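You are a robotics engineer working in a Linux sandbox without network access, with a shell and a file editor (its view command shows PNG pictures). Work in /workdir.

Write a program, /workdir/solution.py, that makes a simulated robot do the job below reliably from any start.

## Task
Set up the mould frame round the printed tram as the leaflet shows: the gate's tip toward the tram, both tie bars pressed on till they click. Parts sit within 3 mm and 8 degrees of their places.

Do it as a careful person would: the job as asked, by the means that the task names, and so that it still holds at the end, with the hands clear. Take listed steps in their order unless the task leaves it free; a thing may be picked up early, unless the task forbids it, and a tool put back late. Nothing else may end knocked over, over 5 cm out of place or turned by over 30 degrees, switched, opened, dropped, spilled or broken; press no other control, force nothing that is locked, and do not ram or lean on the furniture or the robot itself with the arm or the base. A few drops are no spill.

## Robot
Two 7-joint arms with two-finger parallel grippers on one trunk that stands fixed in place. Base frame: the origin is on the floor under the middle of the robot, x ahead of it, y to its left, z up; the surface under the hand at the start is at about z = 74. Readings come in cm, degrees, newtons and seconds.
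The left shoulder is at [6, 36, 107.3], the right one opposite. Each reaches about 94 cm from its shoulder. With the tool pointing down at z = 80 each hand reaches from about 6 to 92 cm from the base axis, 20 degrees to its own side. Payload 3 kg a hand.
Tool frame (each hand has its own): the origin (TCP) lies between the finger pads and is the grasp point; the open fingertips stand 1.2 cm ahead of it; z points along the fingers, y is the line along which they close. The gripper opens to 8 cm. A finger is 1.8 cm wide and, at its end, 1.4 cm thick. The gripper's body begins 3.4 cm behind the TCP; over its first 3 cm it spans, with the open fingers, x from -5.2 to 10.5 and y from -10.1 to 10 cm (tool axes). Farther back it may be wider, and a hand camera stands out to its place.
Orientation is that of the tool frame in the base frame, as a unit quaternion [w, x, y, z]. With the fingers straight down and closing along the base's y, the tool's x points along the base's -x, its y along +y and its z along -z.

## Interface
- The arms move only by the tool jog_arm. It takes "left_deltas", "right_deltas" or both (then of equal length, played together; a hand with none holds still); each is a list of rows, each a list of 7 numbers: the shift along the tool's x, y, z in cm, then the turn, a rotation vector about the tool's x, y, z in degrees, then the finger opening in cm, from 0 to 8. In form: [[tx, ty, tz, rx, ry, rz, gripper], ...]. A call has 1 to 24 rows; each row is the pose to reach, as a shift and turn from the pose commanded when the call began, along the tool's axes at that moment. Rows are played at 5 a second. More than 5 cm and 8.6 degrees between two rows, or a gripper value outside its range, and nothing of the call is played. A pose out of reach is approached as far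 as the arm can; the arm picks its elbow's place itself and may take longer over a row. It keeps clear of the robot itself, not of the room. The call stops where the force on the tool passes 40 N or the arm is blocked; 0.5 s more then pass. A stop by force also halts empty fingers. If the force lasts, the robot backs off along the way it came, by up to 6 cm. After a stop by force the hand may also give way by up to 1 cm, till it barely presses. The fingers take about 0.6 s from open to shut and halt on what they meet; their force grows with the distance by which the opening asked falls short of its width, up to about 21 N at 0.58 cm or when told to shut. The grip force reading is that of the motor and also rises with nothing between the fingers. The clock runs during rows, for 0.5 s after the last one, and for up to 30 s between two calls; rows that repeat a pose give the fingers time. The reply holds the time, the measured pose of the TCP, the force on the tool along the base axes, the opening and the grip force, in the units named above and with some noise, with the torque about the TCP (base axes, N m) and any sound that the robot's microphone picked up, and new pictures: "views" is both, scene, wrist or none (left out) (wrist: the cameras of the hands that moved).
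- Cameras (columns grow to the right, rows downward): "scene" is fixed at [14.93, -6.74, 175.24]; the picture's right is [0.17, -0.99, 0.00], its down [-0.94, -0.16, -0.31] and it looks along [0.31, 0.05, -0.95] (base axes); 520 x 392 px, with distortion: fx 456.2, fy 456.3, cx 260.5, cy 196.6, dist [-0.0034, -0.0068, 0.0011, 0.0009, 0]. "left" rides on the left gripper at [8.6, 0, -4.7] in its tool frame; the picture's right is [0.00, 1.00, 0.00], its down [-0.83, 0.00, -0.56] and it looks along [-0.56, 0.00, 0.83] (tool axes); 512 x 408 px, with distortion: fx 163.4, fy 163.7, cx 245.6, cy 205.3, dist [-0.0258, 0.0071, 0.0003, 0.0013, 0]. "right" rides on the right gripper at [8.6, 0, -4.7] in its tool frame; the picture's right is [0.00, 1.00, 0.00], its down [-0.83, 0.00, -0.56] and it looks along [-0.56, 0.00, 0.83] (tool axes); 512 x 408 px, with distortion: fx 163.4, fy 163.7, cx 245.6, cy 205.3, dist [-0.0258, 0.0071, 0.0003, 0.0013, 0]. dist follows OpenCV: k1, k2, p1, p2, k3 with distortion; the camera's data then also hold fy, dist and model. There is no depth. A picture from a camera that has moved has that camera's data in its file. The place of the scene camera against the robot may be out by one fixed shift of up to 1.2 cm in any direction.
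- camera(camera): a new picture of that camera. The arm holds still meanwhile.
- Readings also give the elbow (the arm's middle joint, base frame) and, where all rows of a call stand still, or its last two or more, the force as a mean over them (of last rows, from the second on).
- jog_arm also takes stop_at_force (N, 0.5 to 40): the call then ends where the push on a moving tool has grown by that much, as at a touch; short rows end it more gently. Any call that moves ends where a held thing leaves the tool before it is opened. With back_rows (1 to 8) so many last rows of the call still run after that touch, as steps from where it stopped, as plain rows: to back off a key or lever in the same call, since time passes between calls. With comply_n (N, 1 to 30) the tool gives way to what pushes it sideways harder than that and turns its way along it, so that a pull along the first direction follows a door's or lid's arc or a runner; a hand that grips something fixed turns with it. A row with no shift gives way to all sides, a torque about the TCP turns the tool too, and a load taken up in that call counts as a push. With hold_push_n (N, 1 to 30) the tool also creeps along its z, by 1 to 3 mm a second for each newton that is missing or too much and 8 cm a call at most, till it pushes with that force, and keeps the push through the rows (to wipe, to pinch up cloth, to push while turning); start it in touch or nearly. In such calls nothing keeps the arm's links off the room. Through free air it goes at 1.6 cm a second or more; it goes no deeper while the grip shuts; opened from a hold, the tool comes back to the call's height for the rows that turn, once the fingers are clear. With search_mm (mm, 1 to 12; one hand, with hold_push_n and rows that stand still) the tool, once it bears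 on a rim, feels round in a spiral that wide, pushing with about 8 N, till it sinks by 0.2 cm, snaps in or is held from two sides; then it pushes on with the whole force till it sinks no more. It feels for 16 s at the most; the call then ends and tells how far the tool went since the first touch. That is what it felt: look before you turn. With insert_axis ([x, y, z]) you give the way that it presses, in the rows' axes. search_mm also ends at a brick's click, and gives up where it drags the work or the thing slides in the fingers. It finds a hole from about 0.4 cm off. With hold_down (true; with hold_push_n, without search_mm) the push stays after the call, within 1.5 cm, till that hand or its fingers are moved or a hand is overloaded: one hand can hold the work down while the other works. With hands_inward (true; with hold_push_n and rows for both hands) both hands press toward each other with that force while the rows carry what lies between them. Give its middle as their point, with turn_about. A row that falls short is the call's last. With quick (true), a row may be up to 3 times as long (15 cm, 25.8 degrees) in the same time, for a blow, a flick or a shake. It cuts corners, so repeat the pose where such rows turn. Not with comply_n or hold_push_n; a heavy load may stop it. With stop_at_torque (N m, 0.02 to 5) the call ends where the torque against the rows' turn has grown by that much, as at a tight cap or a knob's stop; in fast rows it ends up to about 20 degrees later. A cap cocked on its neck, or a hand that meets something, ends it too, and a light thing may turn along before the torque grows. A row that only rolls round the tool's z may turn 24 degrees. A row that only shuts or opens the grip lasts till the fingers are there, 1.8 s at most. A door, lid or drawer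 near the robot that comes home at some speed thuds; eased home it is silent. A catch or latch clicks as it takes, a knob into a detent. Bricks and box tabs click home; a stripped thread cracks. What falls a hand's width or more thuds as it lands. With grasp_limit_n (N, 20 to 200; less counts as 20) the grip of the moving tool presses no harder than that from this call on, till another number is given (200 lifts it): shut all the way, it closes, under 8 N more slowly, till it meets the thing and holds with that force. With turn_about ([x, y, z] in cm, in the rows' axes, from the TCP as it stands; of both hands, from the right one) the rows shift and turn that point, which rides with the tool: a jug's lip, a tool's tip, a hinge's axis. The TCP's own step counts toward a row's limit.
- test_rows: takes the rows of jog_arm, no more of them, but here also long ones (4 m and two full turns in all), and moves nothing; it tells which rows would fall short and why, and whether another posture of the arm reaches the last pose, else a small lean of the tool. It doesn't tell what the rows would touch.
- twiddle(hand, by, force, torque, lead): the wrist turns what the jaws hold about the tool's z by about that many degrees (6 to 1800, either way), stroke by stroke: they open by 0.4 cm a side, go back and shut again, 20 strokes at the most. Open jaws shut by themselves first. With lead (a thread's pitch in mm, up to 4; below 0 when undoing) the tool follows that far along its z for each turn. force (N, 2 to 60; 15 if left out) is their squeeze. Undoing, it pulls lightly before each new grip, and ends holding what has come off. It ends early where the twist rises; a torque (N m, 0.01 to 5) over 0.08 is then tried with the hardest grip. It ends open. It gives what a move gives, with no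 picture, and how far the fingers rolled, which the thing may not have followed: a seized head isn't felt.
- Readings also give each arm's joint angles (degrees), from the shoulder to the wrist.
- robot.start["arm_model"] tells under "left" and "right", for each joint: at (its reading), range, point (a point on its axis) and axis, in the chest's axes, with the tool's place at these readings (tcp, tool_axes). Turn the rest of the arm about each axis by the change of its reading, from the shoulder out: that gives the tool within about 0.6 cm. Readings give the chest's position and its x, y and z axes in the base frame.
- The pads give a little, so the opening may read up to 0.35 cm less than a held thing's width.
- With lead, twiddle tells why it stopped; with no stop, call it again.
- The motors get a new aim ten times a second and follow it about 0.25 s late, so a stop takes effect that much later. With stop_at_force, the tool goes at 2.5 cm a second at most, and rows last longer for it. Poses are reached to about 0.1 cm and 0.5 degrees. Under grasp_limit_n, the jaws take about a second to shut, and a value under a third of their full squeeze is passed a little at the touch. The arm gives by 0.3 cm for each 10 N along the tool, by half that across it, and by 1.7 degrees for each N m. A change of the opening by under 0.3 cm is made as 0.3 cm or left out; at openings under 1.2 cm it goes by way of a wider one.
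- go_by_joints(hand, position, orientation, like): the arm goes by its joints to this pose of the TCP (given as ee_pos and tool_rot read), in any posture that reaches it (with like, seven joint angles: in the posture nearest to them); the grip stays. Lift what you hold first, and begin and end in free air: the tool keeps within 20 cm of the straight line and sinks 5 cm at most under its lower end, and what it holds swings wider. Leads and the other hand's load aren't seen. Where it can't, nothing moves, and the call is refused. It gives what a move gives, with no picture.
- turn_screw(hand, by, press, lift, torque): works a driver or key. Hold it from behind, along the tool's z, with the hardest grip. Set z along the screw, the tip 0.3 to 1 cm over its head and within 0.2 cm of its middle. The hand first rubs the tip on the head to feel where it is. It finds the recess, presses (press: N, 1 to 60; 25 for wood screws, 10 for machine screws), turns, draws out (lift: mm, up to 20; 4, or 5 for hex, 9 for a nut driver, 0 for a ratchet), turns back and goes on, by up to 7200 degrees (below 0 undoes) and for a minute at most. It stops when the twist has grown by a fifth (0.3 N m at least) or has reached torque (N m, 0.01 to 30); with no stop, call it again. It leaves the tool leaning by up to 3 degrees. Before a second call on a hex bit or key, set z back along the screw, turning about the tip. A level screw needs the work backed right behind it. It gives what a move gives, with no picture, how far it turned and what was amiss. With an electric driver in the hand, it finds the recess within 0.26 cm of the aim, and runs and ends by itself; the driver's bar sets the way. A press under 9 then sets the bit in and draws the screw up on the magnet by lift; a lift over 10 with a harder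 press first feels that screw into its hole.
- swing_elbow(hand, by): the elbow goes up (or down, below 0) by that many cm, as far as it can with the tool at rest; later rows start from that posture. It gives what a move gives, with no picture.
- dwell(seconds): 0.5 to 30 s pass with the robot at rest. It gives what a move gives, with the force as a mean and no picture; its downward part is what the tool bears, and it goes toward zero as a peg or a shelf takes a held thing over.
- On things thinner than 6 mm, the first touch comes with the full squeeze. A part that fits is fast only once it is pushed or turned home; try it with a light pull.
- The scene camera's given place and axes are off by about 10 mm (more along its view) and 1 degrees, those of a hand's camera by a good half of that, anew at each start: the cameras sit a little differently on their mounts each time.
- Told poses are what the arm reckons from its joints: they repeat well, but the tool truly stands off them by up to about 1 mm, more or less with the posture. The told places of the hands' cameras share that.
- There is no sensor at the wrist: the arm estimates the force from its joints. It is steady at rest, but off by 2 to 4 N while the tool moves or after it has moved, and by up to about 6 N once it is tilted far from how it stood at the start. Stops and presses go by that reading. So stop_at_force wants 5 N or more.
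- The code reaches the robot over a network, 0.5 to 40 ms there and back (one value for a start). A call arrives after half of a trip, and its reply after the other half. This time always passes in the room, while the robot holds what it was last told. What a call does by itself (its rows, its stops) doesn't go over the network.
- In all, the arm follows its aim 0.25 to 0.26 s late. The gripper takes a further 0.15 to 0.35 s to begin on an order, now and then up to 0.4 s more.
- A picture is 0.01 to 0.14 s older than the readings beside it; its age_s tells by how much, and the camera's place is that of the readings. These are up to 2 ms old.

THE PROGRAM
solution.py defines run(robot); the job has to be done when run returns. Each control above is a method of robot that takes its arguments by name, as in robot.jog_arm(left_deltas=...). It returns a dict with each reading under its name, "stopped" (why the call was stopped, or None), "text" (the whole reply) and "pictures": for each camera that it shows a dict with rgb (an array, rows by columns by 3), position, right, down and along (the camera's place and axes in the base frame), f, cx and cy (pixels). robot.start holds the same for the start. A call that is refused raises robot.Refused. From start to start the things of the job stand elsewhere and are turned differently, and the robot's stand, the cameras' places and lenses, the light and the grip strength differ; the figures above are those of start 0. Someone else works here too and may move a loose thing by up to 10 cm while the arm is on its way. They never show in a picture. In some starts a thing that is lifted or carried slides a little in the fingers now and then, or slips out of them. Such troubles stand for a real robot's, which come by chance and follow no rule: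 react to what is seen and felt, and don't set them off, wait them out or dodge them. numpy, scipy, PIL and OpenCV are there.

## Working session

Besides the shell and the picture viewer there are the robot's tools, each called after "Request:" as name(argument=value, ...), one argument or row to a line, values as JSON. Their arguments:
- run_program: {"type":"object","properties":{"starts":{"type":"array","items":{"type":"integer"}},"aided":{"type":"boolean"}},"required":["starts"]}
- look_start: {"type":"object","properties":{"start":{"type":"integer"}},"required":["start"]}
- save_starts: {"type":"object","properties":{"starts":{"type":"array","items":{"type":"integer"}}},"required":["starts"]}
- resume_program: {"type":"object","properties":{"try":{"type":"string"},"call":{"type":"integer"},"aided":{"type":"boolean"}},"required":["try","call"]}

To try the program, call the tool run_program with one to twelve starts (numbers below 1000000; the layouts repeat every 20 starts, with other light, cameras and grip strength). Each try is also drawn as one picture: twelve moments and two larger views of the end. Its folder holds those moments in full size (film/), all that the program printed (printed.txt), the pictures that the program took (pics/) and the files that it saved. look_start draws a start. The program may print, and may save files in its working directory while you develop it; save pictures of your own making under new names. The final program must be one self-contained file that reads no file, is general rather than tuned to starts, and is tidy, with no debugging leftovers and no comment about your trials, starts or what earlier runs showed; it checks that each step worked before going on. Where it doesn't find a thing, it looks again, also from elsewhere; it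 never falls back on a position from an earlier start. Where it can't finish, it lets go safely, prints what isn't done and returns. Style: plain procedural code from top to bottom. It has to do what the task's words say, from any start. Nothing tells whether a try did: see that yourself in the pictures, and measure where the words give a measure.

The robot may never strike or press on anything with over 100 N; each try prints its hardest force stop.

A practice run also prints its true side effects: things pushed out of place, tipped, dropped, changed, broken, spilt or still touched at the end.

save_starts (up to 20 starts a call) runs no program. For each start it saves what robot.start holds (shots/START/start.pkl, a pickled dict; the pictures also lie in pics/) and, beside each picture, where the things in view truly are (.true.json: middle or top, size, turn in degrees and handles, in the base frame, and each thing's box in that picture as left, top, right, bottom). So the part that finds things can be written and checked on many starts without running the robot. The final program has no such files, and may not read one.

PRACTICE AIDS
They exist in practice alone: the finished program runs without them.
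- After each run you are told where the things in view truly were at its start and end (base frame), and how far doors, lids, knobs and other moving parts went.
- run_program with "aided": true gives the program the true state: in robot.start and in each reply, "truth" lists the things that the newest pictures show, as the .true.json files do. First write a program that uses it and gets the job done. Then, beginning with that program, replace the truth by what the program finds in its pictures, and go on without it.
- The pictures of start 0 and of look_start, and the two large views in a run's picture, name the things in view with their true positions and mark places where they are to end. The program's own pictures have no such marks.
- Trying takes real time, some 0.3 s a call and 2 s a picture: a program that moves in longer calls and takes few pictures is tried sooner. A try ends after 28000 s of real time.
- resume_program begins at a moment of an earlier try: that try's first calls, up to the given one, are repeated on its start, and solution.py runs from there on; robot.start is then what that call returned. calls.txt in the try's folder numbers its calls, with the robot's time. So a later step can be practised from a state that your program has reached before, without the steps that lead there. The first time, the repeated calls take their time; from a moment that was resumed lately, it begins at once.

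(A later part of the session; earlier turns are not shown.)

View /workdir/v/a.png

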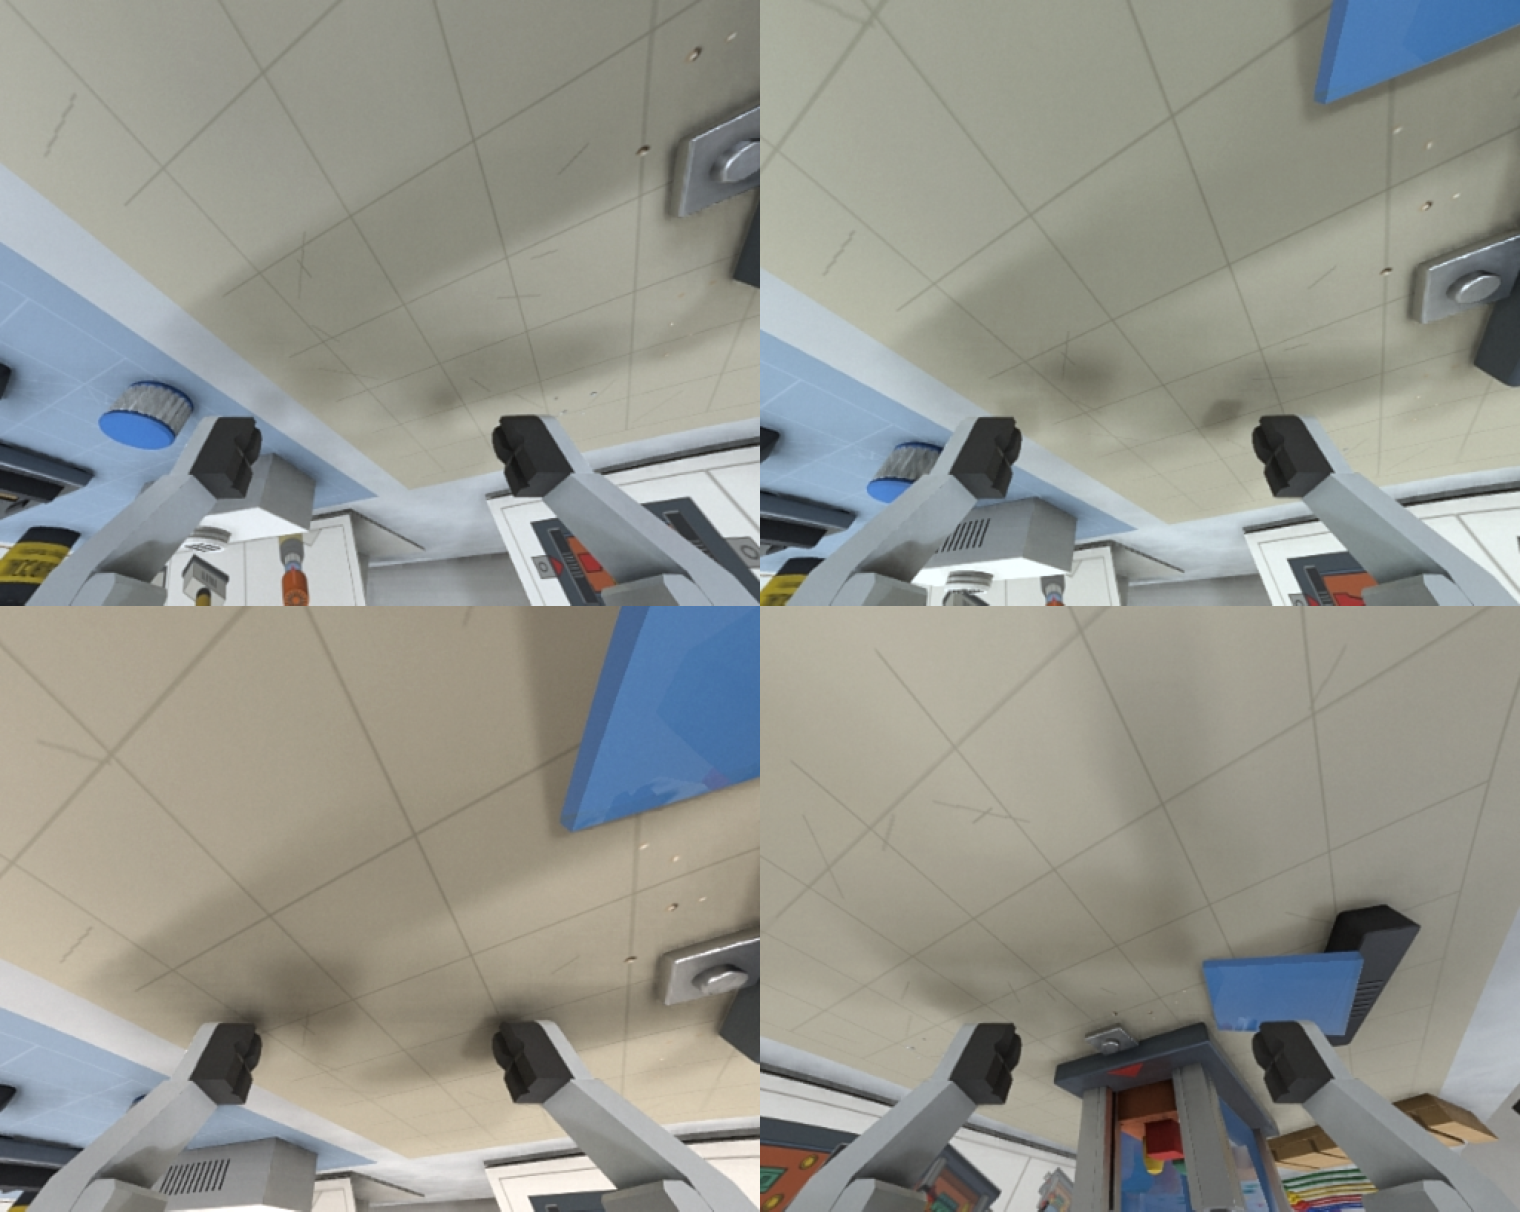

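```bash
cd /workdir && ls && wc -l src/*.py && cat mk.sh && ls runs | tail -8 && head -c 2500 runs/021_start60/raw.txt
```

```text
ba.py
basefit.pkl
basefit2.pkl
cal0.pkl
cal20.pkl
cs.py
dev.py
dv.py
ed.py
ev.py
f.sh
fb.py
fb2.py
fp.py
hm.py
hooks
inhand.pkl
lg.sh
lib0.py
main0.py
maps.py
mk.sh
mont.py
montage.py
o1.py
o1.txt
o19.pkl
o2.py
o2.txt
o3.py
pics
runs
sf.py
sh.py
shots
solution.py
src
src_old12
src_old15
src_old19
start0
t1.py
t10.py
t11.py
t12.py
t13.py
t14.py
t15.py
t16.py
t17.py
t18.py
t19.py
t2.py
t20.py
t21.py
t22.py
t23.py
t24.py
t25.py
t26.py
t27.py
t28.py
t29.py
t3.py
t4.py
t5.py
t6.py
t7.py
t8.py
t9.py
v
x0.npy
  220 src/a_head.py
  156 src/b_see.py
  163 src/c_find.py
  146 src/c_lying.py
  102 src/d_room.py
  178 src/e_move.py
  179 src/g_survey.py
  278 src/h_plan.py
  190 src/k_pick.py
   76 src/y_run.py
  105 src/z_dev.py
 1793 total
#!/bin/sh
# mk.sh dev | final
cd /workdir
if [ "$1" = final ]; then cat src/[a-y]_*.py > solution.py; else cat src/[a-z]_*.py > solution.py; fi
python -c "import ast;ast.parse(open('solution.py').read())" && wc -l solution.py
019_start60
019_start63
019_start64
019_start65
019_start70
019_start71
020_start60
021_start60
#1 jog_arm time: 532.6
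left_ee_pos: [31.98, 59.94, 110.05]
left_tool_rot: [-0.003, -0.002, 1.0, 0.0]
left_wrist_force: [1.9, -0.1, 1.1]
left_wrist_torque: [0.01, 0.22, 0.02]
left_grip_width: 7.95
left_grasp_force: 0.1
left_joint angles: [35.2, -76.1, -53.1, 143.1, -51.8, 99.4, 6.3]
left_elbow: [-14.3, 58.38, 119.7]
right_ee_pos: [53.73, -18.67, 87.22]
right_tool_rot: [0.013, -0.063, 0.998, -0.01]
right_wrist_force: [-2.2, 1.2, 1.3]
right_wrist_torque: [-0.04, -0.21, -0.05]
right_grip_width: 8.0
right_grasp_force: 0.1
right_joint angles: [40.6, 13.0, -19.7, 136.8, 5.6, 30.0, 9.5]
right_elbow: [19.01, -28.51, 136.31]
right joints allow a turn about the tool's z of: [140.0, -230.0]
chest position: [0.02, 0.0, 107.31]
chest axes: [[1.0, 0.0, 0.0], [0.0, 1.0, 0.0], [0.0, 0.0, 1.0]]
stops so far: 1, the hardest at 81 N
#2 jog_arm time: 534.4
left_ee_pos: [31.97, 59.94, 110.05]
left_tool_rot: [-0.003, -0.002, 1.0, 0.0]
left_wrist_force: [2.1, -0.1, 1.0]
left_wrist_torque: [-0.03, 0.23, -0.04]
left_grip_width: 7.95
left_grasp_force: 0.1
left_joint angles: [35.2, -76.1, -53.1, 143.1, -51.8, 99.4, 6.3]
left_elbow: [-14.3, 58.38, 119.7]
right_ee_pos: [54.39, -23.25, 86.1]
right_tool_rot: [0.001, 0.261, 0.965, -0.002]
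right_wrist_force: [-2.5, 0.9, -0.2]
right_wrist_torque: [-0.05, -0.27, -0.18]
right_grip_width: 8.0
right_grasp_force: 0.1
right_joint angles: [40.7, 14.6, -24.7, 137.2, 11.5, 30.0, 36.9]
right_elbow: [19.79, -28.7, 135.99]
right joints allow a turn about the tool's z of: [110.0, -260.0]
chest position: [0.02, 0.0, 107.31]
chest axes: [[1.0, 0.0, 0.0], [0.0, 1.0, 0.0], [0.0, 0.0, 1.0]]
stops so far: 1, the hardest at 81 N
#3 jog_arm time: 535.5
left_ee_pos: [31.96, 59.95, 110.06]
left_tool_rot: [-0.003, -0.002, 1.0, 0.0]
left_wrist_force: [1.5, -0.7, 0.9]
left_wrist_torque: [-0.03, 0.15, 0.01]
left_grip_width: 7.95
left_grasp_force: 0.2
left_joint angles: [35.2, -76.1, -53.1, 143.1, -51.8, 99.4, 6.3]
left_elbow: [-14.3, 58.38, 119.7]
right_ee_pos: [54.3, -23.23, 78.91]
right_tool_rot: [0.001, 0.26, 0.966, -0.002]
right_wrist_force: [-1.9, 0.2, 2.5]
right_wrist_torque: [-0.06, -0.29, 0.03]
right_grip_width: 8.0
right_grasp_force: 0.0
right_joint angles: [37.2, 25.6, -19.3, 135.4, 21.8, 21.8, 29.4]
right_elbow: [24.1, -25.73, 132.4]
right joints allow a turn about the tool's z of: [120.0, -300.0]
chest position: [0.01, -0.01, 107.31]
chest axes: [[1.0, 0.0, 0.0001], [0.0, 1.0, 0.0001], [-0.0001, -0.0001, 1.0]]
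stops so far: 1, the hardest at 81 N
#4 camer
```

```bash
cd /workdir && cat src/a_head.py src/b_see.py src/c_find.py
```

```text
"""Sets up the mould frame round the printed tram, in the leaflet's order.

Lengths are in cm and angles in degrees. A pose is a 4 x 4 matrix in the robot's base frame.
The frame's own axes are u (toward the red arrow), v (across) and z (up from the table).
"""
import functools
import itertools
from types import SimpleNamespace

import cv2
import numpy as np
from scipy import ndimage
from scipy.spatial import ConvexHull
from scipy.spatial.transform import Rotation

TABLE = 74.0
SIDE = {"left": 1, "right": -1}
SMALL_PARTS = ("bed", "tram", "gate", "cone", "tie bar")

job = SimpleNamespace()


class Setback(Exception):
    """A step did not work."""


def check(condition, complaint):
    if not condition:
        raise Setback(complaint)


# ---------------------------------------------------------------- poses

def shift(x=0.0, y=0.0, z=0.0):
    pose = np.eye(4)
    pose[:3, 3] = x, y, z
    return pose


def turn(axis, angle):
    pose = np.eye(4)
    pose[:3, :3] = Rotation.from_euler(axis, angle, degrees=True).as_matrix()
    return pose


def from_row(row):
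    """The pose of a shift and a rotation vector."""
    pose = shift(*row[:3])
    pose[:3, :3] = Rotation.from_rotvec(np.array(row[3:6], float), degrees=True).as_matrix()
    return pose


def to_row(pose):
    return np.r_[pose[:3, 3], Rotation.from_matrix(pose[:3, :3]).as_rotvec(degrees=True)]


def inverse(pose):
    return np.linalg.inv(pose)


def apply(pose, points):
    return points @ pose[:3, :3].T + pose[:3, 3]


def unit(vectors):
    return vectors / np.linalg.norm(vectors, axis=-1, keepdims=True)


def gap(a, b):
    """The distance and the angle between two poses."""
    row = to_row(inverse(a) @ b)
    return np.linalg.norm(row[:3]), np.linalg.norm(row[3:])


def apart(a, b):
    """The level distance between two poses."""
    return np.hypot(*(a[:2, 3] - b[:2, 3]))


def upright(pose):
    return shift(*pose[:3, 3]) @ turn("z", np.degrees(np.arctan2(pose[1, 0], pose[0, 0])))


DOWN = turn("y", 180)


# ---------------------------------------------------------------- shapes

def rect(x0, x1, y0, y1, z):
    return np.array([[x, y, z] for x in (x0, x1) for y in (y0, y1)], float)


def box(x0, x1, y0, y1, z0, z1):
    return np.vstack([rect(x0, x1, y0, y1, z0), rect(x0, x1, y0, y1, z1)])


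def stack(x, y, *levels):
    """A convex solid of rectangles about (x, y), each given as (half length, half width, z)."""
    return np.vstack([rect(x - a, x + a, y - b, y + b, z) for a, b, z in levels])


def lathe(x, y, *levels):
    """A convex solid of circles about (x, y), each given as (radius, z)."""
    angles = np.radians(np.arange(0, 360, 15))
    return np.array([[x + r * np.cos(a), y + r * np.sin(a), z] for r, z in levels for a in angles])


def face_planes(solid):
    return np.unique(ConvexHull(solid).equations.round(6) + 0.0, axis=0)


def skin_points(solids, spacing):
    """Points spread over the faces of convex solids."""
    points = []
    for solid in solids:
        for triangle in solid[ConvexHull(solid).simplices]:
            n = int(np.linalg.norm(triangle - np.roll(triangle, 1, 0), axis=1).max() / spacing) + 1
            points.append(np.array([(i, j, n - i - j) for i in range(n + 1) for j in range(n + 1 - i)]) @ triangle / n)
    points = np.vstack(points)
    return np.vstack([*solids, points[np.unique((points / spacing).round(), axis=0, return_index=True)[1]]])


def make_shape(solids, spacing):
    """A union of convex solids, with points along its outer edges and over its faces."""
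    planes = [face_planes(solid) for solid in solids]
    edges = []
    for solid in solids:
        hull = ConvexHull(solid)
        for face, corners in enumerate(hull.simplices):
            for k, other in enumerate(hull.neighbors[face]):
                normals = hull.equations[[face, other], :3]
                p, q = solid[np.delete(corners, k)]
                length = np.linalg.norm(q - p)
                if other > face and normals[0] @ normals[1] < 0.999 and length > 0.08:
                    n = max(1, int(length / spacing))
                    edges += [[p + (q - p) * (i + 1) / (n + 1), (q - p) / length, *normals] for i in range(n)]
    edges = np.array(edges)
    point, a, b = edges[:, 0], edges[:, 2], edges[:, 3]
    cosine = (a * b).sum(1, keepdims=True)
    covered = np.zeros(len(edges), bool)
    for probe in (a + unit(cosine * a - b), b + unit(cosine * b - a), a + b):
        for faces in planes:
            covered |= ((point + 0.01 * probe) @ faces[:, :3].T + faces[:, 3]).max(1) < 0
    corners = np.vstack(solids)
    low, high, skin = corners.min(0), corners.max(0), skin_points(solids, 0.4)
    return SimpleNamespace(solids=solids, planes=planes, edges=edges[~covered], skin=skin, corners=corners,
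                           low=low, high=high, middle=(low + high) / 2, radius=np.linalg.norm(high - low) / 2)


PLATE, POST, STUD = 1.19, 6.45, 7.17
BED, POCKET, WALL = 1.65, 1.15, 5.1
SHORT_SLOT, LONG_SLOT = 7.235, 3.135
BED_STUDS = [(-4.70, -1.80), (-4.70, 1.80), (2.77, 1.80)]
TRAM_POCKET, GATE_POCKET = -0.60, 5.01
BLOCK_SLOTS, BLOCK_FLOOR = (-6.9, -2.3, 2.3, 6.9), 0.8


def base_solids():
    lip = POST - 0.15
    post = [np.vstack([box(6.34, 7.02, 2.24, 2.915, PLATE, lip), rect(6.34, 6.87, 2.24, 2.765, POST)]),
            np.vstack([box(6.34, 8.13, 3.353, 4.025, PLATE, lip), rect(6.34, 8.13, 3.5, 4.025, POST)]),
            np.vstack([box(7.455, 8.13, 2.24, 4.025, PLATE, lip), rect(7.605, 8.13, 2.24, 4.025, POST)]),
            box(6.82, 7.61, 2.715, 3.505, PLATE, POST),
            stack(SHORT_SLOT, LONG_SLOT, (0.34, 0.34, POST), (0.34, 0.34, 7.02), (0.225, 0.225, STUD))]
    arrow = np.array([[u, v, z] for u, v in ((8.42, 0), (9.72, 1.21), (9.72, -1.21)) for z in (1.0, PLATE + 0.02)])
    return [box(-9.97, 9.97, -5.17, 5.17, 0, PLATE), box(-12.17, 12.17, -1.17, 1.17, 0, 0.4), arrow,
            stack(-4.5, 0, (0.69, 0.69, PLATE), (0.69, 0.69, 1.82)),
            stack(3.0, 0, (0.43, 0.43, PLATE), (0.43, 0.43, 1.82))] + [
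        solid * [i, j, 1] for solid in post for i in (-1, 1) for j in (-1, 1)]


def bed_solids():
    ends = [(-6.945, -3.235), (2.04, 4.07), (5.945, 6.945)]
    return ([box(x0, x1, -2.127, 2.127, 0, BED) for x0, x1 in ends]
            + [box(-6.235, 6.235, 1.036, 2.856, 0, BED) * [1, side, 1] for side in (-1, 1)]
            + [box(4.0, 6.0, 0.935, 2.127, 0, BED) * [1, side, 1] for side in (-1, 1)]
            + [box(-6.0, 6.0, -2.0, 2.0, 0, POCKET)]
            + [lathe(x, y, (0.35, BED), (0.35, 2.23)) for x, y in BED_STUDS])


def tram_solids():
    body = stack(0, 0, (2.42, 0.9, 0), (2.56, 1.0, 0.22), (2.56, 1.0, 1.87), (2.56, 0.66, 2.11))
    return [body] + [stack(x, 0, (0.32, 0.32, 2.0), (0.32, 0.32, 2.2)) for x in (-1.4, 0, 1.4)]


def gate_solids():
    tip = np.array([[x, side * y, z] for x, y, heights in ((-0.89, 0.69, (0.73, 1.68)), (-2.87, 0.24, (1.04, 1.36)))
                    for z in heights for side in (-1, 1)])
    return [stack(0, 0, (0.8, 0.8, 0), (0.89, 0.89, 0.25), (0.89, 0.89, 1.95)), tip]


SHAPES = {
    "base": make_shape(base_solids(), 0.25),
    "bed": make_shape(bed_solids(), 0.2),
    "cone": make_shape([lathe(0, 0, (0.68, 0), (0.68, 1.11), (0.455, 1.645))], 0.1),
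    "tram": make_shape(tram_solids(), 0.15),
    "gate": make_shape(gate_solids(), 0.12),
    "long wall": make_shape([box(-6.78, 6.78, -0.2, 0.2, 0, WALL)], 0.2),
    "short wall": make_shape([box(-2.68, 2.68, -0.2, 0.2, 0, WALL)], 0.15),
    "tie bar": make_shape([box(-4.025, 4.025, -0.9, 0.9, 0, 1.3)], 0.15),
    "block": make_shape([box(-4.0, 4.0, -8.8, 8.8, 0, 1.8)], 0.25),
}


def finger_solids(opening):
    """The two fingers in the tool frame."""
    y = opening / 2
    pad = box(-0.9, 0.9, y, y + 1.45, -0.7, 1.2)
    shank = np.vstack([rect(-0.9, 0.9, y + 0.6, y + 1.5, -0.7), box(-1.05, 1.05, y + 1.1, y + 2.65, -3.4, -2.4)])
    return [solid * [1, side, 1] for solid in (pad, shank) for side in (-1, 1)]


FINGER_SKIN = skin_points(finger_solids(0.02), 0.2)
BODY_SKIN = np.vstack([
    skin_points([stack(0, 0, (2.1, 10.2, -3.4), (3.3, 10.2, -8)), box(-5.2, 0, -1.7, 1.7, -7, -4.4),
                 box(0, 10.5, -1.6, 1.6, -7, -3.4)], 0.45),
    skin_points([box(-3.3, 3.3, -10.2, 10.2, -12.6, -8), box(-5.2, 10.5, -1.7, 1.7, -10, -7),
                 box(-4.4, 4.4, -9, 9, -19, -12.6), lathe(0, 0, (5.6, -12.6), (6.5, -26))], 1.2)])


# ---------------------------------------------------------------- pictures

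def make_view(hand, picture, tool, opening):
    """A hand camera's picture, white-balanced on the gripper's grey body."""
    image = picture["rgb"].astype(np.float32)
    grey = np.median(image[375:400, 60:450].reshape(-1, 3), axis=0)
    image *= grey.mean() / grey
    image *= 130 / np.percentile(image[:300].mean(2), 65)
    axes = np.c_[picture["right"], picture["down"], picture["along"]]
    told = shift(*picture["position"])
    told[:3, :3] = Rotation.from_matrix(axes).as_matrix()
    lens = (picture["f"], picture["fy"], picture["cx"] - 0.5, picture["cy"] - 0.5, *picture["dist"])
    return SimpleNamespace(hand=hand, image=image, told=told, lens=lens, tool=tool, opening=opening, colours={})


def camera_pose(view):
    return view.told @ job.mount[view.hand]


def project(view, points):
    """The pixels of points; those that are not in front of the camera land far outside."""
    fx, fy, cx, cy, k1, k2, p1, p2, k3 = view.lens
    local = apply(inverse(camera_pose(view)), points)
    ahead = local[..., 2] > 0.33 * np.linalg.norm(local, axis=-1)
    depth = np.where(ahead, local[..., 2], 1e3)
    x, y = local[..., 0] / depth, local[..., 1] / depth
    r = x * x + y * y
    gain = 1 + r * (k1 + r * (k2 + r * k3))
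    pixels = np.stack([fx * (x * gain + 2 * p1 * x * y + p2 * (r + 2 * x * x)) + cx,
                       fy * (y * gain + p1 * (r + 2 * y * y) + 2 * p2 * x * y) + cy], -1)
    pixels[~ahead] = -1e4
    return pixels


def sample(image, pixels, how=cv2.INTER_LINEAR):
    pixels = pixels.astype(np.float32)
    return cv2.remap(image, pixels[..., 0], pixels[..., 1], how)


def silhouette(view, solids, pose):
    mask = np.zeros(view.image.shape[:2], np.uint8)
    for solid in solids:
        pixels = project(view, apply(pose, solid))
        pixels = pixels[pixels[:, 0] > -5e3]
        if len(pixels) > 2:
            cv2.fillConvexPoly(mask, cv2.convexHull((pixels * 16).astype(np.int32)), 255, cv2.LINE_AA, 4)
    return mask > 200


def open_area(view):
    """The pixels that the hand itself does not cover."""
    fingers = silhouette(view, finger_solids(view.opening), view.tool)
    body = project(view, apply(view.tool, np.array([[2.2, 0, -3.4]])))[0, 1]
    area = cv2.dilate(fingers.astype(np.uint8), np.ones((3, 3), np.uint8)) == 0
    area[int(body) - 3:] = area[:3] = area[:, :3] = area[:, -3:] = False
    return area.astype(np.uint8)


def hidden(points, eye, things):
    """Which of the points lie behind one of the things, seen from the eye."""
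    result = np.zeros(len(points), bool)
    for thing in things:
        local = apply(inverse(thing.pose), points)
        rays = apply(inverse(thing.pose), eye) - local
        shape = SHAPES[thing.kind]
        near = np.flatnonzero(np.linalg.norm(np.cross(shape.middle - local, unit(rays)), axis=1) < shape.radius)
        for faces in shape.planes if len(near) else ():
            height = local[near] @ faces[:, :3].T + faces[:, 3] + 0.005
            slope = rays[near] @ faces[:, :3].T
            crossing = -height / np.where(abs(slope) < 1e-9, 1e-9, slope)
            enter = np.where(slope <= -1e-9, crossing, 0).max(1)
            leave = np.where(slope > -1e-9, crossing, 1).min(1)
            result[near] |= leave > enter + 1e-5
    return result


def make_thing(kind, pose):
    return SimpleNamespace(kind=kind, pose=pose, place=None)


def visible_edges(view, thing, others):
    """Points on the edges of a thing that show in a view, and the edges' directions."""
    eye = camera_pose(view)[:3, 3]
    edges = SHAPES[thing.kind].edges
    rays = unit(apply(inverse(thing.pose), eye) - edges[:, 0])
    a, b = (rays * edges[:, 2]).sum(1), (rays * edges[:, 3]).sum(1)
    sharp = (edges[:, 2] * edges[:, 3]).sum(1) < 0.8
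    edges = edges[(a * b < 0) | (sharp & (np.minimum(a, b) > 0.15))]
    points = apply(thing.pose, edges[:, 0])
    shown = sample(view.area, project(view, points)[None], cv2.INTER_NEAREST)[0] > 0
    edges, points = edges[shown], points[shown]
    shown = ~hidden(points, eye, [thing, *others])
    return points[shown], edges[shown, 1] @ thing.pose[:3, :3].T


def match_edges(view, thing, others, reach):
    """For each visible edge point: the pixels to the nearest edge in the picture, their change
    for each cm that the point moves, and how clear that edge is."""
    points, along = visible_edges(view, thing, others)
    pixels = project(view, points)
    change = np.stack([project(view, points + 0.01 * axis) - pixels for axis in np.eye(3)], -1) / 0.01
    tangent = (change @ along[..., None])[..., 0]
    long_enough = np.linalg.norm(tangent, axis=1) > 0.25 * np.linalg.norm(change, axis=(1, 2))
    points, pixels, change, tangent = (a[long_enough] for a in (points, pixels, change, tangent))
    if not len(points):
        return points, np.zeros(0), points, np.zeros(0)
    tangent = unit(tangent)
    normal = tangent[:, ::-1] * [-1, 1]
    steps = np.arange(-reach - 1, reach + 1.01, 0.5)
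    lines = pixels[:, None] + steps[:, None] * normal[:, None]
    profile = sum(sample(view.image, lines + k * tangent[:, None], cv2.INTER_CUBIC) for k in (-1, 0, 1)) / 3
    contrast = np.linalg.norm(profile[:, 2:] - profile[:, :-2], axis=2)
    before, peak, after = contrast[:, :-2], contrast[:, 1:-1], contrast[:, 2:]
    merit = (peak >= before) * (peak > after) * peak * np.exp(-(steps[2:-2] / reach) ** 2)
    best = np.arange(len(points)), merit.argmax(1)
    curve = np.minimum(before[best] - 2 * peak[best] + after[best], -1e-6)
    offset = steps[2:-2][best[1]] + np.clip(0.25 * (before[best] - after[best]) / curve, -0.5, 0.5)
    clarity = np.clip((peak[best] - 4) / 16, 0, 1) * (merit[best] > 0)
    return points, offset, (normal[:, None] @ change)[:, 0], clarity


def motion_rows(points, slopes, frame):
    """How the pixels change when the points make a small shift and turn about a frame."""
    local, slopes = apply(inverse(frame), points), slopes @ frame[:3, :3]
    return np.c_[slopes, np.radians(np.cross(local, slopes))]


def fit(thing, views, others, spread, reaches, frame=None, mount_spread=(0,) * 6):
    """Lays the edges of a thing on those in the views. Spread is how far its pose may be off about
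    the frame, mount_spread how far the camera's may be. Returns the pose and the share of edges found."""
    frame = shift(*thing.pose[:3, 3]) if frame is None else frame
    stiffness = 1 / np.maximum(np.r_[spread, mount_spread], 1e-4) ** 2
    total, pose, support = np.zeros(12), thing.pose, 0.0
    for reach in reaches:
        rows, offsets, clarities = [], [], []
        for view in views:
            points, offset, slopes, clarity = match_edges(view, make_thing(thing.kind, pose), others, reach)
            rows.append(np.c_[motion_rows(points, slopes, frame), -motion_rows(points, slopes, camera_pose(view))])
            offsets.append(offset)
            clarities.append(clarity)
        rows, offsets, clarities = np.vstack(rows), np.concatenate(offsets), np.concatenate(clarities)
        if len(rows) < 8:
            return thing.pose, 0.0
        step = np.zeros(12)
        for scale in (0.6, 0.4, 0.3, 0.2, 0.2, 0.2):
            weights = clarities / (1 + ((offsets - rows @ step) / (scale * reach)) ** 2)
            step = np.linalg.solve(rows.T @ (rows * weights[:, None]) + np.diag(stiffness),
                                   rows.T @ (weights * offsets) - stiffness * total)
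        total += step
        pose = frame @ from_row(total[:6]) @ inverse(frame) @ thing.pose
        if any(mount_spread):
            job.mount[views[0].hand] = job.mount[views[0].hand] @ from_row(step[6:])
        support = np.mean(np.sqrt(clarities) * (abs(offsets - rows @ step) < 0.8))
    return pose, support


# ---------------------------------------------------------------- finding things

COLOURS = {  # hue from and to, saturation from and to, brightness from and to
    "base": (195, 245, 0.14, 0.6, 0, 999),
    "mat": (30, 60, 0.085, 0.27, 55, 999),
    "block": (25, 40, 0.28, 0.58, 40, 999),
    "long wall": (190, 255, 0.15, 0.8, 50, 999),
    "short wall": (190, 255, 0.15, 0.8, 50, 999),
    "lying wall": (200, 230, 0.33, 0.8, 90, 999),
    "bed": (11, 26, 0.42, 1.1, 25, 999),
    "tram": (138, 180, 0.2, 0.62, 25, 999),
    "gate": (-15, 10.5, 0.42, 1.1, 25, 999),
    "cone": (37, 58, 0.45, 1.1, 35, 999),
    "tie bar": (-360, 360, -1, 0.3, -99, 76),
}
FAINT, CLEAR = 0.12, 0.25  # scores from which a thing counts as still there, and as newly found


def colour_map(view, kind):
    """How well each pixel matches the colour of a kind of thing, from 0 to 1."""
    if kind not in view.colours:
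        hue0, hue1, pale, rich, dark, bright = COLOURS[kind]
        hue, saturation, value = cv2.split(cv2.cvtColor(cv2.GaussianBlur(view.image, (0, 0), 0.6), cv2.COLOR_RGB2HSV))
        hue = abs((hue - (hue0 + hue1) / 2 + 180) % 360 - 180)
        margins = [((hue1 - hue0) / 2 - hue) / 6, (saturation - pale) / 0.1, (rich - saturation) / 0.1,
                   (value - dark) / 16, (bright - value) / 16]
        view.colours[kind] = np.clip(0.5 + np.min(margins, axis=0), 0, 1)
    return view.colours[kind]


def colour_at(kind, grid, views, others):
    """How well a grid of points matches a colour, over the views that show them, near ones first."""
    seen, evidence = 1e-12, 0.0
    for view in views:
        area = view.area.copy()
        for thing in others:
            area[silhouette(view, SHAPES[thing.kind].solids, thing.pose)] = 0
        pixels = project(view, grid)
        weight = sample(area, pixels, cv2.INTER_NEAREST) / ((grid - camera_pose(view)[:3, 3]) ** 2).sum(-1) ** 2
        seen, evidence = seen + weight, evidence + weight * sample(colour_map(view, kind), pixels)
    return (evidence / seen).astype(np.float32)


def footprint_peaks(kind, rest, views, others, middle, extent, count):
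    """The poses near a point at which the footprint of a thing, resting so, best fills its colour."""
    cell, corners = 0.25, apply(rest, SHAPES[kind].corners)
    steps = np.arange(-extent, extent + cell, cell)
    height = min(corners[:, 2].max() / 2, 1.2)
    grid = np.stack(np.meshgrid(middle[0] + steps, middle[1] + steps, [TABLE + height]), -1)[:, :, 0]
    evidence = colour_at(kind, grid, views, others)
    radius = int(np.hypot(corners[:, 0], corners[:, 1]).max() / cell) + 8
    yaws = np.arange(0, 360, 7.5)
    scores = []
    for yaw in yaws:
        inner = np.zeros((2 * radius + 1,) * 2, np.uint8)
        outline = apply(turn("z", yaw), corners)[:, :2] / cell + radius
        cv2.fillConvexPoly(inner, cv2.convexHull((outline * 16).astype(np.int32)), 1, cv2.LINE_8, 4)
        distance = cv2.distanceTransform(1 - inner, cv2.DIST_L2, 3) * cell
        ring = (distance > 0.4) & (distance < 1.6)
        scores.append(cv2.filter2D(evidence, -1, inner / inner.sum() - ring / ring.sum(), borderType=cv2.BORDER_CONSTANT))
    best, which = np.max(scores, axis=0), np.argmax(scores, axis=0)
    peaks = np.argwhere((best == ndimage.maximum_filter(best, 7)) & (best > 0.22))
    peaks = sorted(map(tuple, peaks), key=lambda cell_index: -best[cell_index])[:count]
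    return [shift(*grid[at][:2], TABLE) @ turn("z", yaws[which[at]]) @ rest for at in peaks]


def colour_match(thing, views, others):
    """How much more of its colour shows on a thing than round it."""
    skin = SHAPES[thing.kind].skin
    if "wall" in thing.kind and abs(thing.pose[2, 1]) < 0.5:  # a standing wall is truly blue only along its top
        up, shape = RESTS[rest_of(thing.pose)][2, :3], SHAPES[thing.kind]
        skin = np.where(up.round(), shape.middle + up * (shape.high - shape.middle - 0.2), skin * [1, 0, 1])
    points = apply(thing.pose, 0.75 * skin[::len(skin) // 150 + 1] + 0.25 * skin.mean(0))
    inside, outside = [], []
    for view in views:
        pixels = project(view, points)[None]
        shown = (sample(view.area, pixels, cv2.INTER_NEAREST)[0] > 0) & ~hidden(points, camera_pose(view)[:3, 3], others)
        if not shown.any():
            continue
        outline = silhouette(view, SHAPES[thing.kind].solids, thing.pose).astype(np.uint8)
        ring = cv2.dilate(outline, np.ones((11, 11), np.uint8)) > cv2.dilate(outline, np.ones((5, 5), np.uint8))
        for other in others:
            ring &= ~silhouette(view, SHAPES[other.kind].solids, other.pose)
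        inside.append((sample(colour_map(view, thing.kind), pixels)[0][shown].mean(), shown.mean() * outline.sum()))
        outside.append(colour_map(view, thing.kind)[ring & (view.area > 0)])
    if sum(weight for _, weight in inside) < 12:
        return 0.0
    matches, weights = zip(*inside)
    return np.average(matches, weights=weights) - np.concatenate([[0], *outside]).mean()


def spun(thing, angle):
    """The pose of a thing when it is turned on the spot."""
    shape = SHAPES[thing.kind]
    middle = shift(*apply(thing.pose, shape.skin.mean(0)))
    return middle @ turn("z", angle) @ inverse(middle) @ thing.pose


def best_fit(kind, pose, views, others):
    """Fits a thing from a rough pose, trying the ways round that look alike. Returns it with a score."""
    results = []
    for angle in {"bed": (0, 180), "gate": range(0, 360, 60)}.get(kind, (0,)):
        thing = make_thing(kind, spun(make_thing(kind, pose), angle))
        thing.pose, _ = fit(thing, views, others, (1, 1, 0, 0, 0, 15), (5, 4, 3, 2))
        thing.pose, support = fit(thing, views, others, (0.3, 0.3, 0.1, 0.5, 0.5, 5), (2, 1.5))
        thing.colour, thing.support = colour_match(thing, views, others), support
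        thing.score = thing.colour * support
        results.append(thing)
    return max(results, key=lambda thing: thing.score)


def overlap(a, b):
    """Whether two things claim the same room."""
    shape = SHAPES[b.kind]
    local = apply(inverse(b.pose) @ a.pose, SHAPES[a.kind].skin)
    return np.mean(np.all((local > shape.low - 0.2) & (local < shape.high + 0.2), axis=1)) > 0.3


def find(kind, views, others, middle, extent, count, least=CLEAR):
    """The things of a kind that the views show near a point, best first."""
    found = [best_fit(kind, pose, views, others)
             for pose in footprint_peaks(kind, np.eye(4), views, others, middle, extent, count + 4)]
    kept = []
    for thing in sorted(found, key=lambda thing: -thing.score):
        if thing.score > least and not any(overlap(thing, other) for other in kept + others):
            kept.append(thing)
    return kept[:count]


def walls_in(block, views, others):
    """The walls that stand in the slots of the block."""
    slots = [shift(z=TABLE + BLOCK_FLOOR - block.pose[2, 3]) @ upright(block.pose) @ shift(0, y) for y in BLOCK_SLOTS]
    walls = [make_thing("short wall", pose) for pose in slots]
    for _ in range(2):
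        for slot, pose in enumerate(slots):
            rest = [wall for wall in walls[:slot] + walls[slot + 1:] if wall]
            options = [make_thing(kind, pose) for kind in ("long wall", "short wall")]
            for wall in options:
                wall.pose, support = fit(wall, views, [block, *rest, *others], (0.5, 0.2, 0, 0, 0, 1), (4, 3, 2, 1.5),
                                         wall.pose)
                wall.colour = colour_match(wall, views, [block, *rest, *others])
                wall.score = support * wall.colour
            best = max(options, key=lambda wall: wall.score)
            walls[slot] = best if best.score > FAINT else None
    return [wall for wall in walls if wall]


def find_rack(views, others, middle, extent):
    """The slotted block and the walls in it. The walls hide the block's ends, so their tops are lined up too."""
    offsets = np.arange(-3.5, 3.5, 0.1)
    tops = np.array([[[x, y + offset, BLOCK_FLOOR + WALL] for x in range(-2, 3) for y in BLOCK_SLOTS] for offset in offsets])
    racks = []
    for block in find("block", views, others, middle, extent, 10, FAINT):
        blue = colour_at("short wall", apply(block.pose, tops), views, others).mean(1)
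        if blue.max() < 0.15:
            racks.append([block])
            continue
        lined_up = best_fit("block", block.pose @ shift(0, offsets[blue.argmax()]), views, others)
        racks += [[option, *walls_in(option, views, others)] for option in (block, lined_up)]
    rack = max(racks, key=lambda rack: sum(thing.score for thing in rack), default=[])
    return rack if sum(thing.score for thing in rack) > 0.45 else []
```

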